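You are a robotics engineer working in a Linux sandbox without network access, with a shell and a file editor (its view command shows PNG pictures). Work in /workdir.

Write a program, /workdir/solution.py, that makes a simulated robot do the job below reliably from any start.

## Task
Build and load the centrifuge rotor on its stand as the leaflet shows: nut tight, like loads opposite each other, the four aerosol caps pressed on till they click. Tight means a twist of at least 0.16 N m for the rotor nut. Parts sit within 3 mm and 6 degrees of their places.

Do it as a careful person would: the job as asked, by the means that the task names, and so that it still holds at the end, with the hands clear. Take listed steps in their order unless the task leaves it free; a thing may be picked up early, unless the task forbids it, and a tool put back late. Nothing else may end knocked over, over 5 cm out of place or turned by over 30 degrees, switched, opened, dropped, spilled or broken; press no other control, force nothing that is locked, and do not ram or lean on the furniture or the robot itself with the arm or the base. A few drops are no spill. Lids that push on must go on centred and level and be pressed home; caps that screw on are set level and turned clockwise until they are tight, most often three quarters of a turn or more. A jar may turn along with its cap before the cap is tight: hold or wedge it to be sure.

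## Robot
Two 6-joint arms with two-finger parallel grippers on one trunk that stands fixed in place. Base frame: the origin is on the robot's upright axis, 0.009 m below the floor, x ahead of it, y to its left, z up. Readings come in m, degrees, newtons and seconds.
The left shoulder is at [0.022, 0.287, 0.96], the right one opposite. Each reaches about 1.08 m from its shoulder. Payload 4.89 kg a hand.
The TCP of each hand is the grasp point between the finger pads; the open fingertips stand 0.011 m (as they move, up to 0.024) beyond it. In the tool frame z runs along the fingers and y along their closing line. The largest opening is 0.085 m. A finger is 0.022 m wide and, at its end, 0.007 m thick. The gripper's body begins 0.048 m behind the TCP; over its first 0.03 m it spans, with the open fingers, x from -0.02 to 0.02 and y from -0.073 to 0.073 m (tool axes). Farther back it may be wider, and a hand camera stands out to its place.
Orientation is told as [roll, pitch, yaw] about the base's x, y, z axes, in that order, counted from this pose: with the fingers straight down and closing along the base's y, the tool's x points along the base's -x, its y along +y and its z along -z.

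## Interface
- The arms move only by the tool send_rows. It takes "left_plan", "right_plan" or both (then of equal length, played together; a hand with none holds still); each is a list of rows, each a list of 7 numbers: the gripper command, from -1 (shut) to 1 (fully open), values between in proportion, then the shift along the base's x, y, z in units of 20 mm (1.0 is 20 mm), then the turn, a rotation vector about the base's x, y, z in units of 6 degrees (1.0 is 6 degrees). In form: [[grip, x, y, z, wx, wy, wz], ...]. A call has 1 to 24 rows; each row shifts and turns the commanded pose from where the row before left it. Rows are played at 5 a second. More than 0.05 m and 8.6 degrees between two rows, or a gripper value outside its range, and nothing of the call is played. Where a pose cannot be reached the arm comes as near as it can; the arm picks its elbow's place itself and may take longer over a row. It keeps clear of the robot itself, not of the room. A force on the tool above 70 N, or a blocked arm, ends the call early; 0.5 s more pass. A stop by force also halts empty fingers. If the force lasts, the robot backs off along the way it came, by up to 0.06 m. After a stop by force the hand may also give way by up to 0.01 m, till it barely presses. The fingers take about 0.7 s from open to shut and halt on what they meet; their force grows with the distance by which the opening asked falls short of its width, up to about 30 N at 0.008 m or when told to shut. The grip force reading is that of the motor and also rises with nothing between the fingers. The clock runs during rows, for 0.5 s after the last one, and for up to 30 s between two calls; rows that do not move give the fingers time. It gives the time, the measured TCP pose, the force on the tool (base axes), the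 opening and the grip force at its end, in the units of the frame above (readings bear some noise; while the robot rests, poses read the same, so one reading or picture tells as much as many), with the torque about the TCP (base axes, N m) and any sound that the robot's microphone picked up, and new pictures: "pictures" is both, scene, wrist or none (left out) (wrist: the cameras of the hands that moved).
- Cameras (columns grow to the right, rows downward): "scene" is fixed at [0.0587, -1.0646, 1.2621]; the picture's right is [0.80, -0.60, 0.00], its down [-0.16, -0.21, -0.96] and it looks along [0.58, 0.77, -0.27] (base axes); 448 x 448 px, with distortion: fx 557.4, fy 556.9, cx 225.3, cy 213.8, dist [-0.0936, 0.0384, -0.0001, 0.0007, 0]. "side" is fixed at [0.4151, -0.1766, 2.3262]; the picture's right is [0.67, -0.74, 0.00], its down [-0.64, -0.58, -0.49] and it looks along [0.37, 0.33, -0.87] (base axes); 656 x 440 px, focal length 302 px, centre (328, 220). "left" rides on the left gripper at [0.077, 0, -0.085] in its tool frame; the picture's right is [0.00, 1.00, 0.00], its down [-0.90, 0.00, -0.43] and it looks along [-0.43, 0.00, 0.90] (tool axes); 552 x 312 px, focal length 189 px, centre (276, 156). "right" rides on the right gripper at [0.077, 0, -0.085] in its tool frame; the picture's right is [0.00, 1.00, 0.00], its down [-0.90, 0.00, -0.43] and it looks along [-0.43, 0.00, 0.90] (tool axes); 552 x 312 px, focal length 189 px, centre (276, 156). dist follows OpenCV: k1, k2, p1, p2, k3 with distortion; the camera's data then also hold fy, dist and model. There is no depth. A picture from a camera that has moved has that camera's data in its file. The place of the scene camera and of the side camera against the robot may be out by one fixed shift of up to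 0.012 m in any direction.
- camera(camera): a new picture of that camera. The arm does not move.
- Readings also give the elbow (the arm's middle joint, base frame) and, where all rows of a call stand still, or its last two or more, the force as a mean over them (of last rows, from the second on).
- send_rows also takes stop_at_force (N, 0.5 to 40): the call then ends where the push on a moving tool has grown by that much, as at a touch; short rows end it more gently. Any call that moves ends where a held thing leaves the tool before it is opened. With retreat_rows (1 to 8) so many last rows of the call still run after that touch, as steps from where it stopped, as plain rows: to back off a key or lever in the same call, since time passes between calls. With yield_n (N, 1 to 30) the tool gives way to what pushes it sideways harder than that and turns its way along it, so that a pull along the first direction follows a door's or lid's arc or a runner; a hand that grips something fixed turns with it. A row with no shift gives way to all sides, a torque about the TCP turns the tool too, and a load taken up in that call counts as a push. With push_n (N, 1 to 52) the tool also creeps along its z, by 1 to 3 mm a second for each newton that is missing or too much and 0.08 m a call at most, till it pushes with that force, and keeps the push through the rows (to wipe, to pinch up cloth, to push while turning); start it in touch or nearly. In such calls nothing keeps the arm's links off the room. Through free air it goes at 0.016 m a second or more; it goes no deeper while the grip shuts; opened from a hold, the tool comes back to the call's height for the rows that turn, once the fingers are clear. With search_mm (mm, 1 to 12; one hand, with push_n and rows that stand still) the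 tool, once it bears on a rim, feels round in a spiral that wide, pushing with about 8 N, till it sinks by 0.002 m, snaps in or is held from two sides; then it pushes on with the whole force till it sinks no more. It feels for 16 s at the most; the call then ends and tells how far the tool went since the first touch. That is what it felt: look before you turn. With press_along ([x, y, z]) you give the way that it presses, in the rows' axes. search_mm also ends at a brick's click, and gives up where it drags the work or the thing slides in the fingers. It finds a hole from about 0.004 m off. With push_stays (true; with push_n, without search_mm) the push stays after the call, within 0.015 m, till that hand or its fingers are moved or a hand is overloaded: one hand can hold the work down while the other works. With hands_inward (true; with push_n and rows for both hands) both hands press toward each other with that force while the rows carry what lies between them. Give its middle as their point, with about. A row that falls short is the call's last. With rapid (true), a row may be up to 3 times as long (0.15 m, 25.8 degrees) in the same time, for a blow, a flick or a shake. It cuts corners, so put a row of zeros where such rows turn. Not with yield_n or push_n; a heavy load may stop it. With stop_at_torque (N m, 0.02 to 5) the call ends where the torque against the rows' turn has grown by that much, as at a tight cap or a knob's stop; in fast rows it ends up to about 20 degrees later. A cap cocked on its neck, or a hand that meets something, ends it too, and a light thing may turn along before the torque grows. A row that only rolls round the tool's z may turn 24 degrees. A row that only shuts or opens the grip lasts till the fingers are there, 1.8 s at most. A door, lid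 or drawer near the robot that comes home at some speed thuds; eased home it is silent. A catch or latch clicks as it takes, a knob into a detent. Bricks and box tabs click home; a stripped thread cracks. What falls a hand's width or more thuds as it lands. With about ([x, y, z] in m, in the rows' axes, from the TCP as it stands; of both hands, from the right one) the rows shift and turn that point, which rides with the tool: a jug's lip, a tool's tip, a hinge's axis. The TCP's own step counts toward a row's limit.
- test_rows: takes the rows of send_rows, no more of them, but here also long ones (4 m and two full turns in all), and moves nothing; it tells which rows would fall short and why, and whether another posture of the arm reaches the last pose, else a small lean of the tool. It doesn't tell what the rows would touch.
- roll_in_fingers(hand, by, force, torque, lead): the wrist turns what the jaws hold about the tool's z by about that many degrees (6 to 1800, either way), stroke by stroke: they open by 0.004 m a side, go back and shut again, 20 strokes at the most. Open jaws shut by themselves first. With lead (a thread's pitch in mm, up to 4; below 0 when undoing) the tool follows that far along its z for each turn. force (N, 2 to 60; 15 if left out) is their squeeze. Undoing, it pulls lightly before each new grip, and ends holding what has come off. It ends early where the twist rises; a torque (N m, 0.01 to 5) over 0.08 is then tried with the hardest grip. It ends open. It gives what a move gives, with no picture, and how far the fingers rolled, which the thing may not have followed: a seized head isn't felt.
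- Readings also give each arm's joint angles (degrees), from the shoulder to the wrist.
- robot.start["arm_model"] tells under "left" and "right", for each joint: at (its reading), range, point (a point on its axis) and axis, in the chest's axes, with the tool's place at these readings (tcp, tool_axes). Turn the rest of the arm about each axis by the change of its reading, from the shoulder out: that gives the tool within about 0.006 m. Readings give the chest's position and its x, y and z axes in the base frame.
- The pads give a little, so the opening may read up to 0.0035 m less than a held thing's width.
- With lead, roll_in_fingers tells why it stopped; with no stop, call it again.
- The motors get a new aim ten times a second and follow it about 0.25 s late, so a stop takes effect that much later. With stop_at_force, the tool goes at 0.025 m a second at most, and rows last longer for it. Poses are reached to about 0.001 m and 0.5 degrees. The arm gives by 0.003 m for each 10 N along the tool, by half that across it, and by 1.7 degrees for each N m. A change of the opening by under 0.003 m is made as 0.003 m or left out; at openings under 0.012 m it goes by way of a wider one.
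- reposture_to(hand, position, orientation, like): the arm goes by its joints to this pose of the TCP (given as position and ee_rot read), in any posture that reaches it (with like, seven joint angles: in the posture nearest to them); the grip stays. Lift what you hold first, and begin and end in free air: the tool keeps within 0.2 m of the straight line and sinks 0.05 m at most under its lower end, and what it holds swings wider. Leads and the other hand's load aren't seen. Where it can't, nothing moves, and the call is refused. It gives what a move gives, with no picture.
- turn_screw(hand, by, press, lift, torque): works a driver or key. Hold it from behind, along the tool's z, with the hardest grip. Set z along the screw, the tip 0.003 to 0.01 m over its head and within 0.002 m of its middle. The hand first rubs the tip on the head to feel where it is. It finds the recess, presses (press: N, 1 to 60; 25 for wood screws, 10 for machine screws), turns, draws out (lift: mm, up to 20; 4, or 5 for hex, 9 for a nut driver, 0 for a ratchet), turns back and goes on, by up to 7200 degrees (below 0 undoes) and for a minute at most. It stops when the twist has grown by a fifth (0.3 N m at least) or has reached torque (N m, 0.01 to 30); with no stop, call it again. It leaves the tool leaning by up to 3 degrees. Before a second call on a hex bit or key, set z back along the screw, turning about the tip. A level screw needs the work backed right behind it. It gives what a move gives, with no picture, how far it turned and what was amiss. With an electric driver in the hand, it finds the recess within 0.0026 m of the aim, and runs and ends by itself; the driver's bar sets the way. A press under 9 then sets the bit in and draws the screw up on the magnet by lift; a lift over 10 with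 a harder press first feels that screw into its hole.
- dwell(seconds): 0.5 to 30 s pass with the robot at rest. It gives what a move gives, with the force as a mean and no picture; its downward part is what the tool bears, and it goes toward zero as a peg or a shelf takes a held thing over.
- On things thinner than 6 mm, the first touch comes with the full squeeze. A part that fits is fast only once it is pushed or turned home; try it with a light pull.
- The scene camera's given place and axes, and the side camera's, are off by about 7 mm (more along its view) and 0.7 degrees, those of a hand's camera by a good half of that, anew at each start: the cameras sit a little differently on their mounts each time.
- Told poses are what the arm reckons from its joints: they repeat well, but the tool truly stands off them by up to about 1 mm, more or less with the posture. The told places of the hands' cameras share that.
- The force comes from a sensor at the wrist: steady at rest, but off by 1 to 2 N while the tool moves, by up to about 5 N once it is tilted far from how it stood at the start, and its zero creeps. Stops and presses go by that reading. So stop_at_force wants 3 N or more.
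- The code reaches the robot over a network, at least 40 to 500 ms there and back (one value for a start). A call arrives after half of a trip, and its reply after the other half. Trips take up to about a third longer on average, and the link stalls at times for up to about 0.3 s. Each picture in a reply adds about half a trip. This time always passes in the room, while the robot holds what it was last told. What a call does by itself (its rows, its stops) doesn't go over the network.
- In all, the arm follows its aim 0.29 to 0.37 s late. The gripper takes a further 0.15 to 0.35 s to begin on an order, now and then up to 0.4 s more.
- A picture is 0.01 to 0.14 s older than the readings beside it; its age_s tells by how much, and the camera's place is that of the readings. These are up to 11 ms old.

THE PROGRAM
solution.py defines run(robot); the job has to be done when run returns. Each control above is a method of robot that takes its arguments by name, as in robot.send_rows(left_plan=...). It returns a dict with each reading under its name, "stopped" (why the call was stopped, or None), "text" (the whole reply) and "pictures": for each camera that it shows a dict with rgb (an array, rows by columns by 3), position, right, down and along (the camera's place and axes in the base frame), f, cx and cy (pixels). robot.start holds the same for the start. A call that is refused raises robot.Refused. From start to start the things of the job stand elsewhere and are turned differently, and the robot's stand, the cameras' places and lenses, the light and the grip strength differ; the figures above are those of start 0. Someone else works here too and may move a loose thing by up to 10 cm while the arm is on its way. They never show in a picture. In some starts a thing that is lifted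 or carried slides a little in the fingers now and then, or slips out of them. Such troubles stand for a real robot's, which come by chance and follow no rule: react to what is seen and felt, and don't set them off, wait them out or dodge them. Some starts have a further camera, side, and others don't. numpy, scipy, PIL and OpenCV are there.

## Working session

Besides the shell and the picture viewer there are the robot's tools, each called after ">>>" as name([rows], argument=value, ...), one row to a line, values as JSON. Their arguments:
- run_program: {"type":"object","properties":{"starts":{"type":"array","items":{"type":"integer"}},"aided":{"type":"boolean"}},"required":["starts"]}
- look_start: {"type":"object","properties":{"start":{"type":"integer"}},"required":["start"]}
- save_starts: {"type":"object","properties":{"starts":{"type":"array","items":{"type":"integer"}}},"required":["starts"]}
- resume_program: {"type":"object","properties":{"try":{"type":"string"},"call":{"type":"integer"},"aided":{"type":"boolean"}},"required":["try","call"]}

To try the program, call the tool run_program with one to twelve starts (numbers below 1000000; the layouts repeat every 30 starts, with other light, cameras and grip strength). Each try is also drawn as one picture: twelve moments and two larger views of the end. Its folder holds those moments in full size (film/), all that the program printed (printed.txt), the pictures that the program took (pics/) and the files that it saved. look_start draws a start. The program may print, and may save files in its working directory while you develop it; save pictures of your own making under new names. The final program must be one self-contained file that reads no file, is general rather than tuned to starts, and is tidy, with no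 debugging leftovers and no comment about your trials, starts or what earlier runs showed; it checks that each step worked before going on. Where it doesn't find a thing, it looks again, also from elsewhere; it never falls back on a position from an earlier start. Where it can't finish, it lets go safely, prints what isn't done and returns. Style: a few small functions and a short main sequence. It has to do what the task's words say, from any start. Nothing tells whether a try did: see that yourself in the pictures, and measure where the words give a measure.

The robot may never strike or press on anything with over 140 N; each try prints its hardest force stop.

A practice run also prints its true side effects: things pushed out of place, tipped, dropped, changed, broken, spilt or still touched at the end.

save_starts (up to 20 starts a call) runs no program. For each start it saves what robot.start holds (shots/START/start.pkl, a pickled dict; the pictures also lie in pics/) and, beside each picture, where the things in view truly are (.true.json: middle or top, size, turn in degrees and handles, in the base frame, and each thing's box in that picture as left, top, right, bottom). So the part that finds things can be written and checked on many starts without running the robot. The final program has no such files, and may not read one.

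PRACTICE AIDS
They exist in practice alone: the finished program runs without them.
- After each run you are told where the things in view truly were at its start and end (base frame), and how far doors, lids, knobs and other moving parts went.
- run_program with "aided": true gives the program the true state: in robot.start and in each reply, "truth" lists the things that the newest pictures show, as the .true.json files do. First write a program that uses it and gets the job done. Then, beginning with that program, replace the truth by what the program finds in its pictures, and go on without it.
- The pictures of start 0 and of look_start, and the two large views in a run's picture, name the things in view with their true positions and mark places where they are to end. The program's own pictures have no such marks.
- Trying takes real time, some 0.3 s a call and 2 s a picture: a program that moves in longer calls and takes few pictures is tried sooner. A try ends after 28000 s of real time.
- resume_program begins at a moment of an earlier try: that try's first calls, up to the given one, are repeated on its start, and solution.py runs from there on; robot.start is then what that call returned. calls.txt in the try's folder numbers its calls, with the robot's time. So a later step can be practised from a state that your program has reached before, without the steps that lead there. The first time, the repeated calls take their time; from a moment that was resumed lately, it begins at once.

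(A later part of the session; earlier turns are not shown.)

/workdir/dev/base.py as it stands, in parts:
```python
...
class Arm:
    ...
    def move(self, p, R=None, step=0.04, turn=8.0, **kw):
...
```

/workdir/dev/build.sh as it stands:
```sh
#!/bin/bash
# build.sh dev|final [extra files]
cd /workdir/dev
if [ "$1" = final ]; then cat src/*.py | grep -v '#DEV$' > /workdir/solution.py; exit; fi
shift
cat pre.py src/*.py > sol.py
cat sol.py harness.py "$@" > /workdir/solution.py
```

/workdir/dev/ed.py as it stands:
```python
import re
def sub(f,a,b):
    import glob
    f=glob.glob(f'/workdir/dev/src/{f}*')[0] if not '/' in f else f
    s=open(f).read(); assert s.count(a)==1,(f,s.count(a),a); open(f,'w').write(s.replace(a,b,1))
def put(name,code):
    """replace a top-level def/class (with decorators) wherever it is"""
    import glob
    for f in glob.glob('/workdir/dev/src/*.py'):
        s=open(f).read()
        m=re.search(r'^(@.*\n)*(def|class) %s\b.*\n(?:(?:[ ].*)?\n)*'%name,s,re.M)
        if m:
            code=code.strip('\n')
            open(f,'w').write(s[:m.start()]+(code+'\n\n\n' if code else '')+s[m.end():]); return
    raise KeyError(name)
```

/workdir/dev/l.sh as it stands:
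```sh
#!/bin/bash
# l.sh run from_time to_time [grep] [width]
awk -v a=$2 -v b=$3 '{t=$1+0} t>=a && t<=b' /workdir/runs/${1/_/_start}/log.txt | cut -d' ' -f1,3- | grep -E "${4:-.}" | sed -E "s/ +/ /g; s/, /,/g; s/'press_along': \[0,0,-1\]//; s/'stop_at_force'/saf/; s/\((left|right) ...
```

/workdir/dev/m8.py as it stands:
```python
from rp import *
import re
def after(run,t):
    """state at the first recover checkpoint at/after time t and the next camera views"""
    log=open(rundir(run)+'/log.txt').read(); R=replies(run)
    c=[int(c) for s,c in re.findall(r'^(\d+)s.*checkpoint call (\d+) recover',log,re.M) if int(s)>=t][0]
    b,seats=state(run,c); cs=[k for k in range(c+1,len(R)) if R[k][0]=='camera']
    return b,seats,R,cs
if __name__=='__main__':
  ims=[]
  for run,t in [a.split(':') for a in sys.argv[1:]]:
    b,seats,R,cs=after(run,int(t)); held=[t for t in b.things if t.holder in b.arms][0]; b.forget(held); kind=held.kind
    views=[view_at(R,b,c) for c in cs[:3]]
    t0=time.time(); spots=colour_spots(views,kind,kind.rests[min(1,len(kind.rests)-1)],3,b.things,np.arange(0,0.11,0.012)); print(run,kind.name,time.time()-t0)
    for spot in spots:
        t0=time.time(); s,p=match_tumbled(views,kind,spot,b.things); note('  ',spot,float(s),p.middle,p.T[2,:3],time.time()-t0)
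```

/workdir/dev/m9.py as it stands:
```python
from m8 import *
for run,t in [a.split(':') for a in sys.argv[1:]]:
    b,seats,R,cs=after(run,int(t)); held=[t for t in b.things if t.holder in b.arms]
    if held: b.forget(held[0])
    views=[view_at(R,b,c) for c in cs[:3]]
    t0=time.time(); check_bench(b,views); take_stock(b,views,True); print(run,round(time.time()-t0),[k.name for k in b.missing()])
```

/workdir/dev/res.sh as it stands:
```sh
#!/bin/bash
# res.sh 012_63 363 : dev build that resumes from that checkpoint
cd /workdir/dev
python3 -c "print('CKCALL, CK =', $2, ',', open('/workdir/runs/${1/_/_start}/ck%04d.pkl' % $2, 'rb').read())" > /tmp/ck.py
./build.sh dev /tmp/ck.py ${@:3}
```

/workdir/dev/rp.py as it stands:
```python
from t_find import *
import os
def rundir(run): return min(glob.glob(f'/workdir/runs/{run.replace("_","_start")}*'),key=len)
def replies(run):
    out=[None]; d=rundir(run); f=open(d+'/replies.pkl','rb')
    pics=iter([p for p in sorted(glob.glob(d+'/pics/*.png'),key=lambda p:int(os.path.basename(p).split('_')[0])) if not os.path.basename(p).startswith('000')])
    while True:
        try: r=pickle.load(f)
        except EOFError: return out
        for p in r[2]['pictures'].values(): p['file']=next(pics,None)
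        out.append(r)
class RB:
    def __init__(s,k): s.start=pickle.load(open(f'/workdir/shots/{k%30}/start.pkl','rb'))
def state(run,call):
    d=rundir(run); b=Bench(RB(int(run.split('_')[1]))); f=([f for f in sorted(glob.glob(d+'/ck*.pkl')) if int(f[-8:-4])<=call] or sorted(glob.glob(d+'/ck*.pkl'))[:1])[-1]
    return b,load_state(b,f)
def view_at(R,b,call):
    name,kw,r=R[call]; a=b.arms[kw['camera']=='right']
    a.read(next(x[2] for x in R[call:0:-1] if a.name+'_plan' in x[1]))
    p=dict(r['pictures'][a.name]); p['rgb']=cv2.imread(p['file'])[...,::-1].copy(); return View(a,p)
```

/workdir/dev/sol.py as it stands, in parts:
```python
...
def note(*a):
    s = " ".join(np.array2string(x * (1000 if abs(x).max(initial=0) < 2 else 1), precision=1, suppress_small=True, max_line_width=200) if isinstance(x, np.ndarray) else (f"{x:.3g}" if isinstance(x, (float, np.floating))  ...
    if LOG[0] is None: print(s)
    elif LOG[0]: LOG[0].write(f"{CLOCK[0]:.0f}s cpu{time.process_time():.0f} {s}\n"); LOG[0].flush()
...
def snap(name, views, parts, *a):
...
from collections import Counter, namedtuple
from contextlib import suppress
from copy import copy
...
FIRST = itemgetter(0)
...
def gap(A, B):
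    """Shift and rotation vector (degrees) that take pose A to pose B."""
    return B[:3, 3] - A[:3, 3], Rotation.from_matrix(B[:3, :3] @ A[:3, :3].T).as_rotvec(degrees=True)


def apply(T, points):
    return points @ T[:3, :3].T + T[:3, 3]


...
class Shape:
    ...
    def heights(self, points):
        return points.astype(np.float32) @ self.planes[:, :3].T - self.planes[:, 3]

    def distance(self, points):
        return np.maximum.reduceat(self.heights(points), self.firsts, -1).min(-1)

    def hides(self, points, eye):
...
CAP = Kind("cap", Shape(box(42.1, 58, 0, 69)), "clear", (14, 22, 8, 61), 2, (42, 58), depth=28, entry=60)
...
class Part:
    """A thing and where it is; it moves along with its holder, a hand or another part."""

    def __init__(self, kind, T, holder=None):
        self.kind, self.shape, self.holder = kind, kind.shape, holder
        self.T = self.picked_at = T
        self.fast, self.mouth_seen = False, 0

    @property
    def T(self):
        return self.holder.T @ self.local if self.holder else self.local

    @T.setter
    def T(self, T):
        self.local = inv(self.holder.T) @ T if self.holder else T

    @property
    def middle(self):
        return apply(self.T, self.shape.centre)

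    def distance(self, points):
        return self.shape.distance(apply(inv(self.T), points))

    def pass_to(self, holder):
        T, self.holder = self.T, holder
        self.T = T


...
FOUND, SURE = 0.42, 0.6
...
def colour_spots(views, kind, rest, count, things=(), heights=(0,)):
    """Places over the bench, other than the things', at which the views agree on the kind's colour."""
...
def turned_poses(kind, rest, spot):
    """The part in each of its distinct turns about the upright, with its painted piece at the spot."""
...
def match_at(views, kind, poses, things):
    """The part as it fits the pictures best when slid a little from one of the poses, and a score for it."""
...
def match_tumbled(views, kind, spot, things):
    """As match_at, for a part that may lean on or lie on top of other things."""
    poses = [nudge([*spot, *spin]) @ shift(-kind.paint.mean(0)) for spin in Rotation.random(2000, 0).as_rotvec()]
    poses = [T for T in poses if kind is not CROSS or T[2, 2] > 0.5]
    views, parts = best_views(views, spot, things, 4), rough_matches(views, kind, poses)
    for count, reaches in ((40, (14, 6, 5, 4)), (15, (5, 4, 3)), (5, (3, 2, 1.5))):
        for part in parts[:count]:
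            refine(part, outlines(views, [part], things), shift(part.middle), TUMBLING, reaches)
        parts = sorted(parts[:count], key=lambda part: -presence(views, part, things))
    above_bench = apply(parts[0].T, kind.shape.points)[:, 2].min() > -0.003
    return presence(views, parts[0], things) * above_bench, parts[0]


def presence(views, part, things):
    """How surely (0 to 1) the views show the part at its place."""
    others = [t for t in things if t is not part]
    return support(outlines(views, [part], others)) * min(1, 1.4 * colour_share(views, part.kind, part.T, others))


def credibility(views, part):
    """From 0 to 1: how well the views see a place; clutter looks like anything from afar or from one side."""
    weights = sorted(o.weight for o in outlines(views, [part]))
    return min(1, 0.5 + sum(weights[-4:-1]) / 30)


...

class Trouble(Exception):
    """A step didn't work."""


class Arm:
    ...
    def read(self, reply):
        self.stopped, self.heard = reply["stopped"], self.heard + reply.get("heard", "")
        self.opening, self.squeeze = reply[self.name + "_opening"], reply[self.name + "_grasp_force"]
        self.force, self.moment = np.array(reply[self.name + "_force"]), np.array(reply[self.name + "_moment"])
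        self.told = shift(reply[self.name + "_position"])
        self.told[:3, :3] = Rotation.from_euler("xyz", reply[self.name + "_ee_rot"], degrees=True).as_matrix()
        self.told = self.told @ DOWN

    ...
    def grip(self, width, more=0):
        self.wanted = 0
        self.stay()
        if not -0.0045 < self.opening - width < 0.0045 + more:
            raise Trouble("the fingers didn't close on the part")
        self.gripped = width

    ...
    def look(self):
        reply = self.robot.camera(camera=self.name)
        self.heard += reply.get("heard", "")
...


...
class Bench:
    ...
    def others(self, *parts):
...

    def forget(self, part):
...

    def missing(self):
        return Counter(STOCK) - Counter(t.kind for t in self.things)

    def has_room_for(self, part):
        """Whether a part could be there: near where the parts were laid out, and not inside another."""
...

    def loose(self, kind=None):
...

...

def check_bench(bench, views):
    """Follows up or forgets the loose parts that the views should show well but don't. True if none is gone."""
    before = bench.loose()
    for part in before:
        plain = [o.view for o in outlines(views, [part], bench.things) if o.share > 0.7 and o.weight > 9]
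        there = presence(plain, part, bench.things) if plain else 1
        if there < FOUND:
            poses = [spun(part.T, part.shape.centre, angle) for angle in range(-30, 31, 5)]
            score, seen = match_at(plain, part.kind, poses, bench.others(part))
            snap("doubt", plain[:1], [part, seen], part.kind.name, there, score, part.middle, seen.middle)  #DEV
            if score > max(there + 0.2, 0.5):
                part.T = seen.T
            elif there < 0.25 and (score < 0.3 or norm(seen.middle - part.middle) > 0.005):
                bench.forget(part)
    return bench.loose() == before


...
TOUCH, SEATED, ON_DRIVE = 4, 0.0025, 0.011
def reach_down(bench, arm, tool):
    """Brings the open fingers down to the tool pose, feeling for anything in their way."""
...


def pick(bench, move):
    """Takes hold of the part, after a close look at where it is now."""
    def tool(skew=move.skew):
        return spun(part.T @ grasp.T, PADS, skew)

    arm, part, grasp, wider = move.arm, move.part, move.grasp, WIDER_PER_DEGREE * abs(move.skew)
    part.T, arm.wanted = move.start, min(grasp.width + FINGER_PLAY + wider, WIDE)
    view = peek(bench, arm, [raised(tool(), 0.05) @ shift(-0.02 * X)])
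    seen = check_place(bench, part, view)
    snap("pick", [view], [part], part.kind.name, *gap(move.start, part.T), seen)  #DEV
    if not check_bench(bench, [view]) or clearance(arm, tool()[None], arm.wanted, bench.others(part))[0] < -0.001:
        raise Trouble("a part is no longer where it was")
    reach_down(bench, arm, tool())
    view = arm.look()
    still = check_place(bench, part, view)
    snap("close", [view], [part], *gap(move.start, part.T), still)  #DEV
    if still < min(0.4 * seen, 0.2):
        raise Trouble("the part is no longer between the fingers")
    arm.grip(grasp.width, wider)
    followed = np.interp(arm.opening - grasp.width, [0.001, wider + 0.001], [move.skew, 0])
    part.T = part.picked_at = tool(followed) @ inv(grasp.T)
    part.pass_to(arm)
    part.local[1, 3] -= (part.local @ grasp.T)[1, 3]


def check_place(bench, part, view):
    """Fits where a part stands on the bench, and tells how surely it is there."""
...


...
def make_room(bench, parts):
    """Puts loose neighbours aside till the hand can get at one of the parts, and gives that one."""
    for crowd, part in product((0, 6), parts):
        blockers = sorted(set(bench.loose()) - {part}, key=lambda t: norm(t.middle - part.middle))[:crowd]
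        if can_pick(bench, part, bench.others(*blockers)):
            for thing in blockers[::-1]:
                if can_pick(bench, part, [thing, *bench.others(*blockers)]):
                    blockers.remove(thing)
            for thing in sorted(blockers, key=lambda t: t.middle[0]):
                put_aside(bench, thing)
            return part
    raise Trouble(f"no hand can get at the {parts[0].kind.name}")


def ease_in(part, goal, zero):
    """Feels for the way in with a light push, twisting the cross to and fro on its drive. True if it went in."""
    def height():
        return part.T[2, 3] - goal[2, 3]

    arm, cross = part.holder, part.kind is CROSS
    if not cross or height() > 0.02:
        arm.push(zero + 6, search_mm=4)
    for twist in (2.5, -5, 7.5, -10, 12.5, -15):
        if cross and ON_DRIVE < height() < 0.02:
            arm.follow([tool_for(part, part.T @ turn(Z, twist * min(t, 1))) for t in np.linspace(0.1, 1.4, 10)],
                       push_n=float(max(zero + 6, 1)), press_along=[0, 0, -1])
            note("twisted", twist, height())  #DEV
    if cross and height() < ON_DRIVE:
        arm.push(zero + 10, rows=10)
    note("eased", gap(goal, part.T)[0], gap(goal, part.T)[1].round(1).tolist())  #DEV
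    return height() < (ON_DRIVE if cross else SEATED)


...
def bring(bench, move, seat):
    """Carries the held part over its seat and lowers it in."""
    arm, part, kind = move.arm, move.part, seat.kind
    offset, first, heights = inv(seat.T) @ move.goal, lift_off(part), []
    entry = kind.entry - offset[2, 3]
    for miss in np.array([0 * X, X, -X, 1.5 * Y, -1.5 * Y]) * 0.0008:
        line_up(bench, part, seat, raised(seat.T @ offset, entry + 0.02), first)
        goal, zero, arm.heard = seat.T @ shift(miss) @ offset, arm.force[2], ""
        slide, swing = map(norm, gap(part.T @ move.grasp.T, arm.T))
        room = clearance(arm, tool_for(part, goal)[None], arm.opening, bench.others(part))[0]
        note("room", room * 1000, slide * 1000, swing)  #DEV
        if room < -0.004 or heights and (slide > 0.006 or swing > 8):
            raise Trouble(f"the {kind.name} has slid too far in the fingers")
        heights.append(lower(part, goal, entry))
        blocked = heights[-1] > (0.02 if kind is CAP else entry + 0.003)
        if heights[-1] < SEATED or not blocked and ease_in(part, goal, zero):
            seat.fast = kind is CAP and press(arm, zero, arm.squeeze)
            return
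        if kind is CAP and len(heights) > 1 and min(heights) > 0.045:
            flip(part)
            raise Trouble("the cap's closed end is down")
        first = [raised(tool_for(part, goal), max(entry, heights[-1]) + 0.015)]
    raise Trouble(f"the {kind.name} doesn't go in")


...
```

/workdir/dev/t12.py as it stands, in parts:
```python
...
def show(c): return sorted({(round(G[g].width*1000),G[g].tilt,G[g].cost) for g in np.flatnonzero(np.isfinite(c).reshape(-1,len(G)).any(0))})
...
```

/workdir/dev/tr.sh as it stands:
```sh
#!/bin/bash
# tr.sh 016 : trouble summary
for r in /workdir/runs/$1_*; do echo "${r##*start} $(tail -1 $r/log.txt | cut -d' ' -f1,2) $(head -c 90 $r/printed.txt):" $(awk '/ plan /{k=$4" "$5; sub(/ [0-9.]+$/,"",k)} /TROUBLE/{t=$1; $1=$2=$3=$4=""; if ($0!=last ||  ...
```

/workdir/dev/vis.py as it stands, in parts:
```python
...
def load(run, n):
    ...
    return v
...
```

View /workdir/runs/019_start67/film.png

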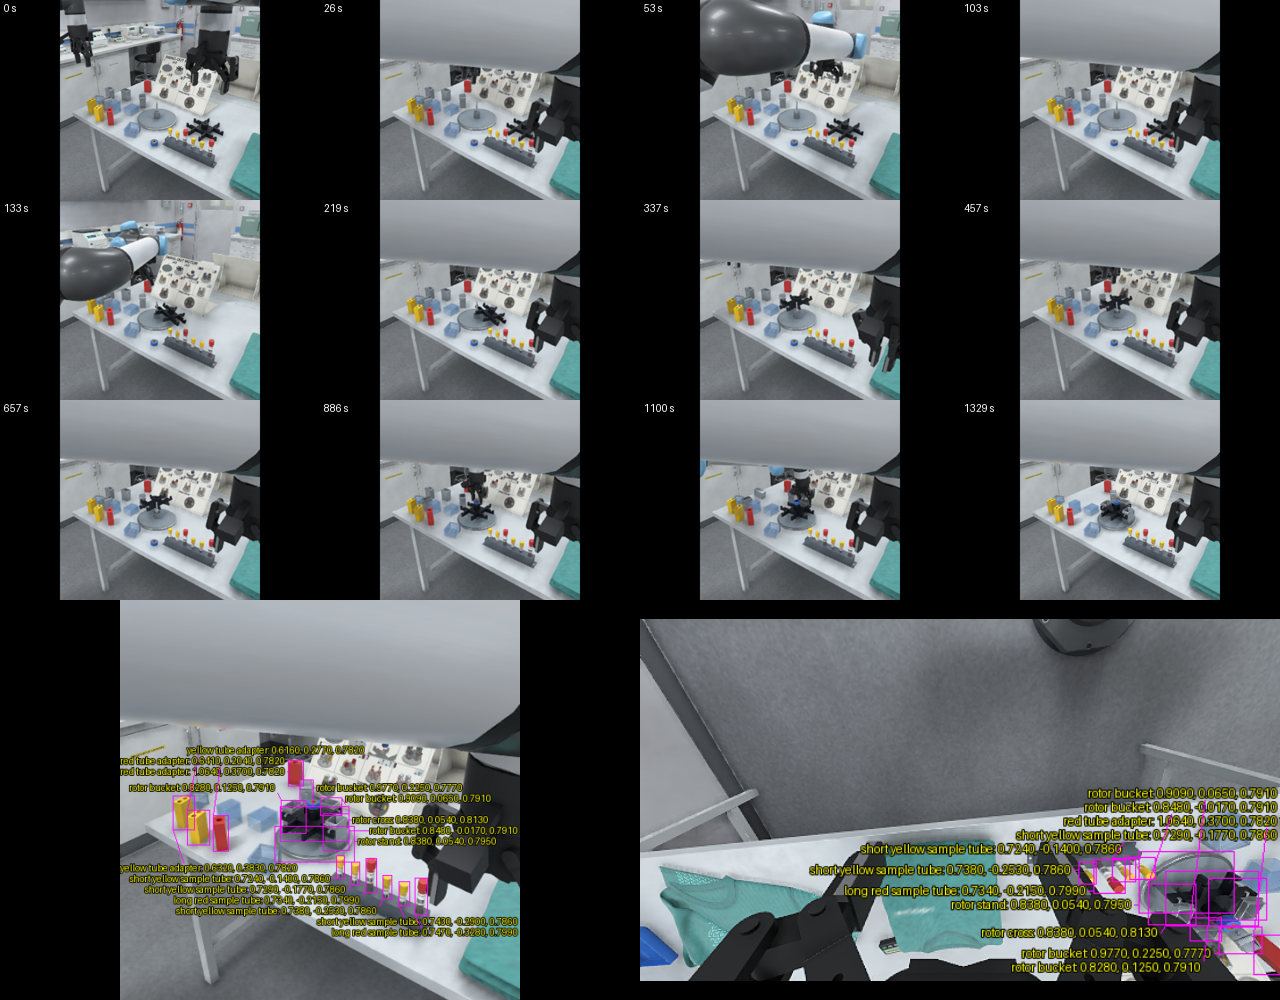

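```bash
cd /workdir/dev; python3 - <<'E'
from ed import *
put('find','''
def reconsider(bench, views, part):
    """Changes the part's pose if the views show it more clearly lying another way."""
    kind, things = part.kind, bench.others(part)
    rivals = [match_at(views, kind, turned_poses(kind, rest, part.middle), things) for rest in kind.rests]
    score, rival = max(rivals, key=FIRST)
    note("rivals", kind.name, float(presence(views, part, things)), *[float(s) for s, _ in rivals])  #DEV
    if score > max(presence(views, part, things) + 0.04, FOUND):
        part.T, part.mouth_seen = rival.T, 0


def find(bench, views, kind, tries, anyhow):
    """Adds the missing parts of this kind that the views show."""
    def accept(least):
        for score, part in sorted(matches, key=FIRST, reverse=True):
            if score > least and kind in bench.missing() and bench.has_room_for(part):
                if not anyhow or score * credibility(views, part) > least:
                    bench.things.append(part)
                    found.append(part)
                    if anyhow: note("found", kind.name, float(score), float(credibility(views, part)), part.middle, part.T[2, :3])  #DEV

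    def worth_trying(spot):
        return spot is not None and kind in bench.missing() and all(part.distance(spot) > 0.005 for part in found)

    def likeliest_spots(heights):
        spots = colour_spots(views, kind, rests[:2][-1], tries, bench.things, heights)
        remoteness = [norm((spot - bench.last_seen.get(kind, spot))[:2]) + 0.02 * i for i, spot in enumerate(spots)]
        return [spots[i] for i in np.argsort(remoteness)[:3]]

    found, matches = [], []
    rests = kind.rests[:2 + anyhow if kind is CAP else 1 + 3 * anyhow]
    for spots in zip_longest(*(colour_spots(views, kind, rest, tries, bench.things) for rest in rests)):
        matches += [match_at(views, kind, turned_poses(kind, rest, spot), bench.things)
                    for rest, spot in zip(rests, spots) if worth_trying(spot)]
        accept(SURE)
    if anyhow and kind in bench.missing() and kind.depth:
        for spot in chain(*zip_longest(*map(likeliest_spots, np.arange(0, 0.11, 0.012).reshape(2, -1)))):
            if worth_trying(spot):
                matches.append(match_tumbled(views, kind, spot, bench.things))
                note("tumbled", kind.name, spot, float(matches[-1][0]), matches[-1][1].middle)  #DEV
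                accept(SURE)
    accept(FOUND + 0.06 * anyhow)
    for part in found if anyhow else ():
        reconsider(bench, views, part)
''')
sub('9_','''        check_bench(bench, views)
        take_stock''','''        check_bench(bench, views)
        for part in bench.loose():
            if norm((part.middle - spot)[:2]) < 0.05:
                reconsider(bench, views, part)
        take_stock''')
sub('4_','T[2, 2] > 0.5]','T[2, 2] > 0.3]')
E
./build.sh dev; python3 m9.py 019_67:279 019_67:1032 018_67:120 018_75:108 012_42:456 012_45:861 012_63:612 2>&1 | cut -c1-120
```

```text
tumbled cross [875.  85.  62.] 0 [866.4  79.1  81.2]
tumbled cross [850.  85.  98.] 0.764 [862.9  91.5  95.4]
found cross 0.764 0.934 [862.9  91.5  95.4] [ 549.8 -552.   626.9]
rivals cross 0.757 0.174
019_67 17 []
[1] doubt bucket 0.012 0.00798 [874.7 377.5  37. ] [887.6 380.4  37. ]
[2] doubt bucket 0.0689 0.185 [813.6 478.   37. ] [790.7 495.2  37. ]
[3] doubt bucket 0.0463 0.051 [717.1 356.   37. ] [698.3 353.   37. ]
tumbled bucket [860. 470.  20.] 0 [855.8 478.3   7. ]
tumbled bucket [890. 365. 128.] 0.625 [895.6 360.  142.1]
tumbled bucket [1045.  545.   68.] 0.67 [1052.   553.7   76.3]
tumbled bucket [930. 410. 128.] 0.518 [938.8 408.6 134.7]
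tumbled bucket [1040.  190.   68.] 0.735 [1045.4  208.7   57.7]
tumbled bucket [1005.  500.  116.] 0.66 [968.1 458.7 121.3]
019_67 19 ['bucket']
tumbled cross [870.   0.  62.] 0.743 [888.4  -5.2  52.3]
found cross 0.743 1 [888.4  -5.2  52.3] [241.3 245.6 938.9]
rivals cross 0.743 0.291
018_67 12 []
tumbled cross [850.  60.  62.] 0.396 [871.3  59.6  44.4]
tumbled cross [845.  65.  74.] 0 [854.2  61.7  77.5]
tumbled cross [915.  45.  14.] 0 [889.3  51.8  18.2]
tumbled cross [815. 100.  74.] 0 [824.8  82.2  81.9]
tumbled cross [830. 105.  14.] 0 [846.7 102.5  10.5]
tumbled cross [880.  70.  74.] 0.332 [875.7  61.7  52.3]
018_75 54 ['cross']
[4] doubt cap 0.386 0.775 [782.7 197.8  21.1] [780.4 197.8  21.1]
tumbled bucket [900. 235.  20.] 0.794 [914.1 220.5  32.5]
found bucket 0.794 1 [914.1 220.5  32.5] [  0.6 982.1 188.3]
rivals bucket 0.794 0.338 0.348 0.791 0.25
012_42 11 []
found cap 0.834 1 [860.7 284.2  29. ] [   0. 1000.    0.]
rivals cap 0.834 0.434 0.324 0.834 0.575
mouth cap [860.7 284.2  29. ] 0
012_45 1 []
found yellow tube 0.723 1 [884.8  65.9   7.6] [-999.8    0.    17.5]
rivals yellow tube 0.723 0.142 0.167
012_63 1 []
```

```bash
cd /workdir/dev; ls /workdir/runs/019_start67/pics | head -5; ls /workdir/runs/019_start67/pics | wc -l;  python3 - <<'E'
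from ed import *
sub('7_','''            if worth_trying(spot):
                matches.append(match_tumbled(views, kind, spot, bench.things))
''','''            if worth_trying(spot):
                matches.append(match_tumbled(views, kind, spot, bench.things))
                score, part = matches[-1]
                if 0.25 < score < SURE:
                    matches.append(match_tumbled(views, kind, apply(part.T, kind.paint.mean(0)), bench.things))
''')
sub('/workdir/dev/rp.py','''    while True:
        try: r=pickle.load(f)
        except EOFError: return out
        for p in r[2]['pictures'].values(): p['file']=next(pics,None)
        out.append(r)''','''    while True:
        try: out.append(pickle.load(f))
        except EOFError: break
    ps=[p for r in out[1:] for p in r[2]['pictures'].values()]; pics=list(pics)
    for p,n in zip(ps,pics[max(0,len(pics)-len(ps)):]): p['file']=n
    return out''')
E
./build.sh dev; python3 m9.py 019_67:279 019_67:1032 018_75:108 2>&1 | cut -c1-120
```

```text
072_right.json
072_right.png
074_right.json
074_right.png
077_right.json
280
tumbled cross [875.  85.  62.] 0 [866.4  79.1  81.2]
tumbled cross [850.  85.  98.] 0.764 [862.9  91.5  95.4]
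found cross 0.764 0.934 [862.9  91.5  95.4] [ 549.8 -552.   626.9]
rivals cross 0.757 0.174
019_67 17 []
[1] doubt bucket 0.012 0.00798 [874.7 377.5  37. ] [887.6 380.4  37. ]
[2] doubt bucket 0.0689 0.185 [813.6 478.   37. ] [790.7 495.2  37. ]
[3] doubt bucket 0.0463 0.051 [717.1 356.   37. ] [698.3 353.   37. ]
tumbled bucket [860. 470.  20.] 0 [855.8 478.3   7. ]
tumbled bucket [890. 365. 128.] 0.625 [895.6 360.  142.1]
tumbled bucket [1045.  545.   68.] 0.67 [1052.   553.7   76.3]
tumbled bucket [930. 410. 128.] 0.744 [937.3 396.9 150.7]
tumbled bucket [1040.  190.   68.] 0.735 [1045.4  208.7   57.7]
tumbled bucket [1005.  500.  116.] 0.66 [968.1 458.7 121.3]
found bucket 0.744 0.693 [937.3 396.9 150.7] [  15.5 -318.2 -947.9]
rivals bucket 0.429 0.0199 0.0142 0.00621 0.0314
019_67 22 ['bucket']
tumbled cross [850.  60.  62.] 0.771 [875.7  55.7  35.8]
found cross 0.771 1 [875.7  55.7  35.8] [  -0.4    2.8 1000. ]
rivals cross 0.771 0.365
018_75 21 []
```

```bash
cd /workdir/dev; python3 - <<'E'
from ed import *
sub('4_','''    above_bench = apply(parts[0].T, kind.shape.points)[:, 2].min() > -0.003
    return presence(views, parts[0], things) * above_bench, parts[0]
''','''    return presence(views, parts[0], things) * is_borne(parts[0], things), parts[0]


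def is_borne(part, things):
    """Whether the part is neither sunk in the bench nor afloat."""
    lowest = part.edges[:, 2].min()
    gaps = (min(t.distance(part.edges).min(), part.distance(t.edges).min()) for t in things)
    return lowest > -0.003 and min([lowest, *gaps]) < 0.006
''')
sub('2_','''    def distance(self, points):
        return self.shape.distance(apply(inv(self.T), points))
''','''    @property
    def edges(self):
        return apply(self.T, self.shape.points)

    def distance(self, points):
        return self.shape.distance(apply(inv(self.T), points))
''')
sub('/workdir/dev/rp.py','''    return out
class''','''    import re
    log=open(d+'/log.txt').read()
    if 'restoring' in log: out[1:1]=[('',{},{})]*int(re.search(r'checkpoint call (\\d+)',log)[1])
    return out
class''')
E
./build.sh dev; python3 m9.py 019_67:279 019_67:1032 019_67:1060 2>&1 | cut -c1-120
```

```text
tumbled cross [825. 115.  62.] 0 [832.  126.7  70. ]
tumbled cross [855.  85.  98.] 0.779 [863.   91.4  95.3]
found cross 0.779 1 [863.   91.4  95.3] [-551.  -549.9  627.7]
rivals cross 0.779 0.224
019_67 22 []
found bucket 0.636 1 [965.2 233.3  37. ] [   -0.     0. -1000.]
rivals bucket 0.636 0.817 0.369 0.338 0.639
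019_67 2 []
found bucket 0.74 1 [864.9 433.7  32.2] [  0.  981.6 190.8]
rivals bucket 0.74 0.368 0.389 0.798 0.341
019_67 1 []
```

```bash
cd /workdir/dev; python3 - <<'E'
from ed import *
sub('9_','''        for part in bench.loose():
            if norm((part.middle - spot)[:2]) < 0.05:
                reconsider(bench, views, part)
''','')
sub('5_','''class Trouble(Exception):
    """A step didn't work."""
''','''class Trouble(Exception):
    """A step didn't work."""
''')
sub('1_','from contextlib import suppress','from contextlib import contextmanager, suppress')
sub('7_','''    def missing(self):''','''    @contextmanager
    def doubting(self, *parts):
        """Has the parts looked for anew if what is done with them doesn't work."""
        try:
            yield
        except Trouble:
            for part in parts:
                self.forget(part)
            raise

    def missing(self):''')
sub('8_','''    reach_down(bench, arm, tool())
    view = arm.look()
    still = check_place(bench, part, view)
    snap("close", [view], [part], *gap(move.start, part.T), still)  #DEV
    if still < min(0.4 * seen, 0.2):
        raise Trouble("the part is no longer between the fingers")
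    arm.grip(grasp.width, wider)
''','''    with bench.doubting(part):
        reach_down(bench, arm, tool())
        view = arm.look()
        still = check_place(bench, part, view)
        snap("close", [view], [part], *gap(move.start, part.T), still)  #DEV
        if still < min(0.4 * seen, 0.2):
            raise Trouble("the part is no longer between the fingers")
        arm.grip(grasp.width, wider)
''')
sub('7_','''    def doubting(self, *parts):
        """Has the parts looked for anew if what is done with them doesn't work."""
        try:
            yield
        except Trouble:
            for part in parts:
                self.forget(part)
            raise''','''    def doubting(self, part):
        """Has the part looked for anew if what is tried on it doesn't work."""
        try:
            yield
        except Trouble:
            self.forget(part)
            raise''')
sub('8_','''    raise Trouble(f"no hand can get at the {parts[0].kind.name}")''','''    bench.forget(parts[0])
    raise Trouble(f"no hand can get at the {parts[0].kind.name}")''')
sub('8_','if heights[-1] < SEATED or not blocked','if heights[-1] < max(SEATED, kind.short) or not blocked')
sub('8_','return height() < (ON_DRIVE if cross else SEATED)','return height() < (ON_DRIVE if cross else max(SEATED, part.kind.short))')
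E
./res.sh 018_64 196
```

```text
(no output)
```

>>> resume_program(try="018_start64", call=196)

```text
start 64: the program ran to its end; ended at 991 s after 302 calls; force stops 0; side effects: none; picture: runs/020_start64/film.png
truly, at the start (base frame, m): rotor stand middle [0.911, -0.073, 0.799], turned -1.0 degrees; rotor cross middle [0.887, -0.359, 0.768], turned -99.0 degrees; rotor bucket middle [0.856, 0.154, 0.782], turned -50.0 degrees; yellow tube adapter middle [0.752, 0.33, 0.786], turned -20.0 degrees; short yellow sample tube middle [0.739, -0.236, 0.791], turned -87.0 degrees; short yellow sample tube middle [0.741, -0.274, 0.791], turned -87.0 degrees; rotor bucket middle [0.971, 0.228, 0.782], turned -37.0 degrees; red tube adapter middle [0.752, -0.093, 0.786], turned 170.0 degrees; long red sample tube middle [0.743, -0.311, 0.803], turned -87.0 degrees; rotor bucket middle [1.068, 0.197, 0.782], turned -67.0 degrees; yellow tube adapter middle [0.677, 0.041, 0.786], turned 32.0 degrees; short yellow sample tube middle [0.745, -0.349, 0.791], turned -87.0 degrees; short yellow sample tube middle [0.748, -0.387, 0.791], turned -87.0 degrees; rotor bucket middle [0.85, 0.316, 0.782], turned 78.0 degrees; red tube adapter middle [0.777, 0.091, 0.786], turned -25.0 degrees; long red sample tube middle [0.75, -0.425, 0.803], turned -87.0 degrees
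truly, at the end (base frame, m): rotor stand middle [0.911, -0.073, 0.799], turned -1.0 degrees; rotor cross middle [0.911, -0.073, 0.817], turned -93.0 degrees; rotor bucket middle [0.914, -0.002, 0.795], turned -93.0 degrees; yellow tube adapter middle [0.905, -0.146, 0.805], turned -93.0 degrees; short yellow sample tube middle [0.902, 0.001, 0.836], turned -29.0 degrees; short yellow sample tube middle [0.916, -0.145, 0.836], turned -16.0 degrees; rotor bucket middle [0.906, -0.145, 0.795], turned -93.0 degrees; red tube adapter middle [0.982, -0.078, 0.805], turned 177.0 degrees; long red sample tube middle [0.841, -0.068, 0.831], turned -68.0 degrees; rotor bucket middle [0.839, -0.068, 0.795], turned 177.0 degrees; yellow tube adapter middle [0.914, -0.001, 0.805], turned 87.0 degrees; short yellow sample tube middle [0.893, -0.144, 0.836], turned -166.0 degrees; short yellow sample tube middle [0.925, -0.001, 0.836], turned 16.0 degrees; rotor bucket middle [0.982, -0.078, 0.795], turned -3.0 degrees; red tube adapter middle [0.839, -0.068, 0.805], turned -3.0 degrees; long red sample tube middle [0.982, -0.079, 0.831], turned -48.0 degrees
Done.
```

```bash
cd /workdir/dev; ./tr.sh 020; ./l.sh 020_64 0 2000 'plan|room|lowered|eased' 200 | awk '/plan/{printf "\n%s %s %s %s %s %s:",$1,$3,$4,$5,$6,$7} /room/{printf " r%s/%s/%s",$3,$4,$5} /lowered|eased/{match($0,/\[[^]]*\]/); printf " %s%s",substr($2,1,1),substr($0,RSTART,RLENGTH)}' | cut -c1-200
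```

```text
64 991s cpu30 Done.:

438s bucket 6.18 left (42,50,0) [1067.2: r7.97/1.2/2.84 l[ 0.1 -0.4 60. ] r8.75/5.82/4.1 l[-0.1 -0.2 -0.7]
470s yellow adapter 3.96 left (29,20,0): r2.48/1.47/0.215 l[ 0. 0.3 -1.1]
492s yellow adapter 4.92 right (29,30,0): r2.24/0.389/0.185 l[-0.8 0.5 -1. ]
529s red adapter 4.33 right (45,30,0): r1.55/1.01/0.25 l[ 0.3 -0.9 -0.9]
553s red adapter 3.75 right (45,10,0): r1.77/1.19/0.139 l[-0.5 0.3 -0.4]
574s red tube 4.08 right (19,30,0): r19.5/1.23/1.14 l[-0. -0.4 -0.1]
599s yellow tube 3.87 right (16,20,0): r12.1/1.07/1.05 l[ 1.2 0.3 -0.2]
624s yellow tube 3.99 right (16,20,0): r3.65/0.505/1.12 l[0.4 0.6 0.3]
647s yellow tube 3.6 right (16,10,0): r11.7/0.584/1.4 l[0.6 0.1 0.2]
669s yellow tube 3.67 right (16,10,0): r5.43/1.08/1.51 l[0.1 0.6 0.1]
691s red tube 3.27 right (19,0,0): r18.3/1.15/0.581 l[ 1.1 0.1 -0.6]
713s cap 4.53 right (58,30,0) [742.9: r12.2/0.646/0.276 l[ 0.2 0.5 -0.1]
744s cap 5.52 left (58,-50,0) [690.2: r9.1/0.848/1.95 l[0.1 0.3 5.9] e[ 1.2 -2.7 0.1]
790s cap 5.46 right (58,-50,0) [745.1: r8.57/1.91/0.414 l[0.3 0.7 5. ] e[ 0.8 1.1 -1.2]
836s cap 10.4 left (58,120,0) [949.8: l[ 0.1 -0.1 0.6]
866s cap 4.98 right (58,50,0) [678.: r18.4/1.09/0.58 l[-0.2 -0.2 4.2] e[ 1.2 2.5 -0.2]
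```

```bash
cd /workdir/dev; ./build.sh dev
```

```text
(no output)
```

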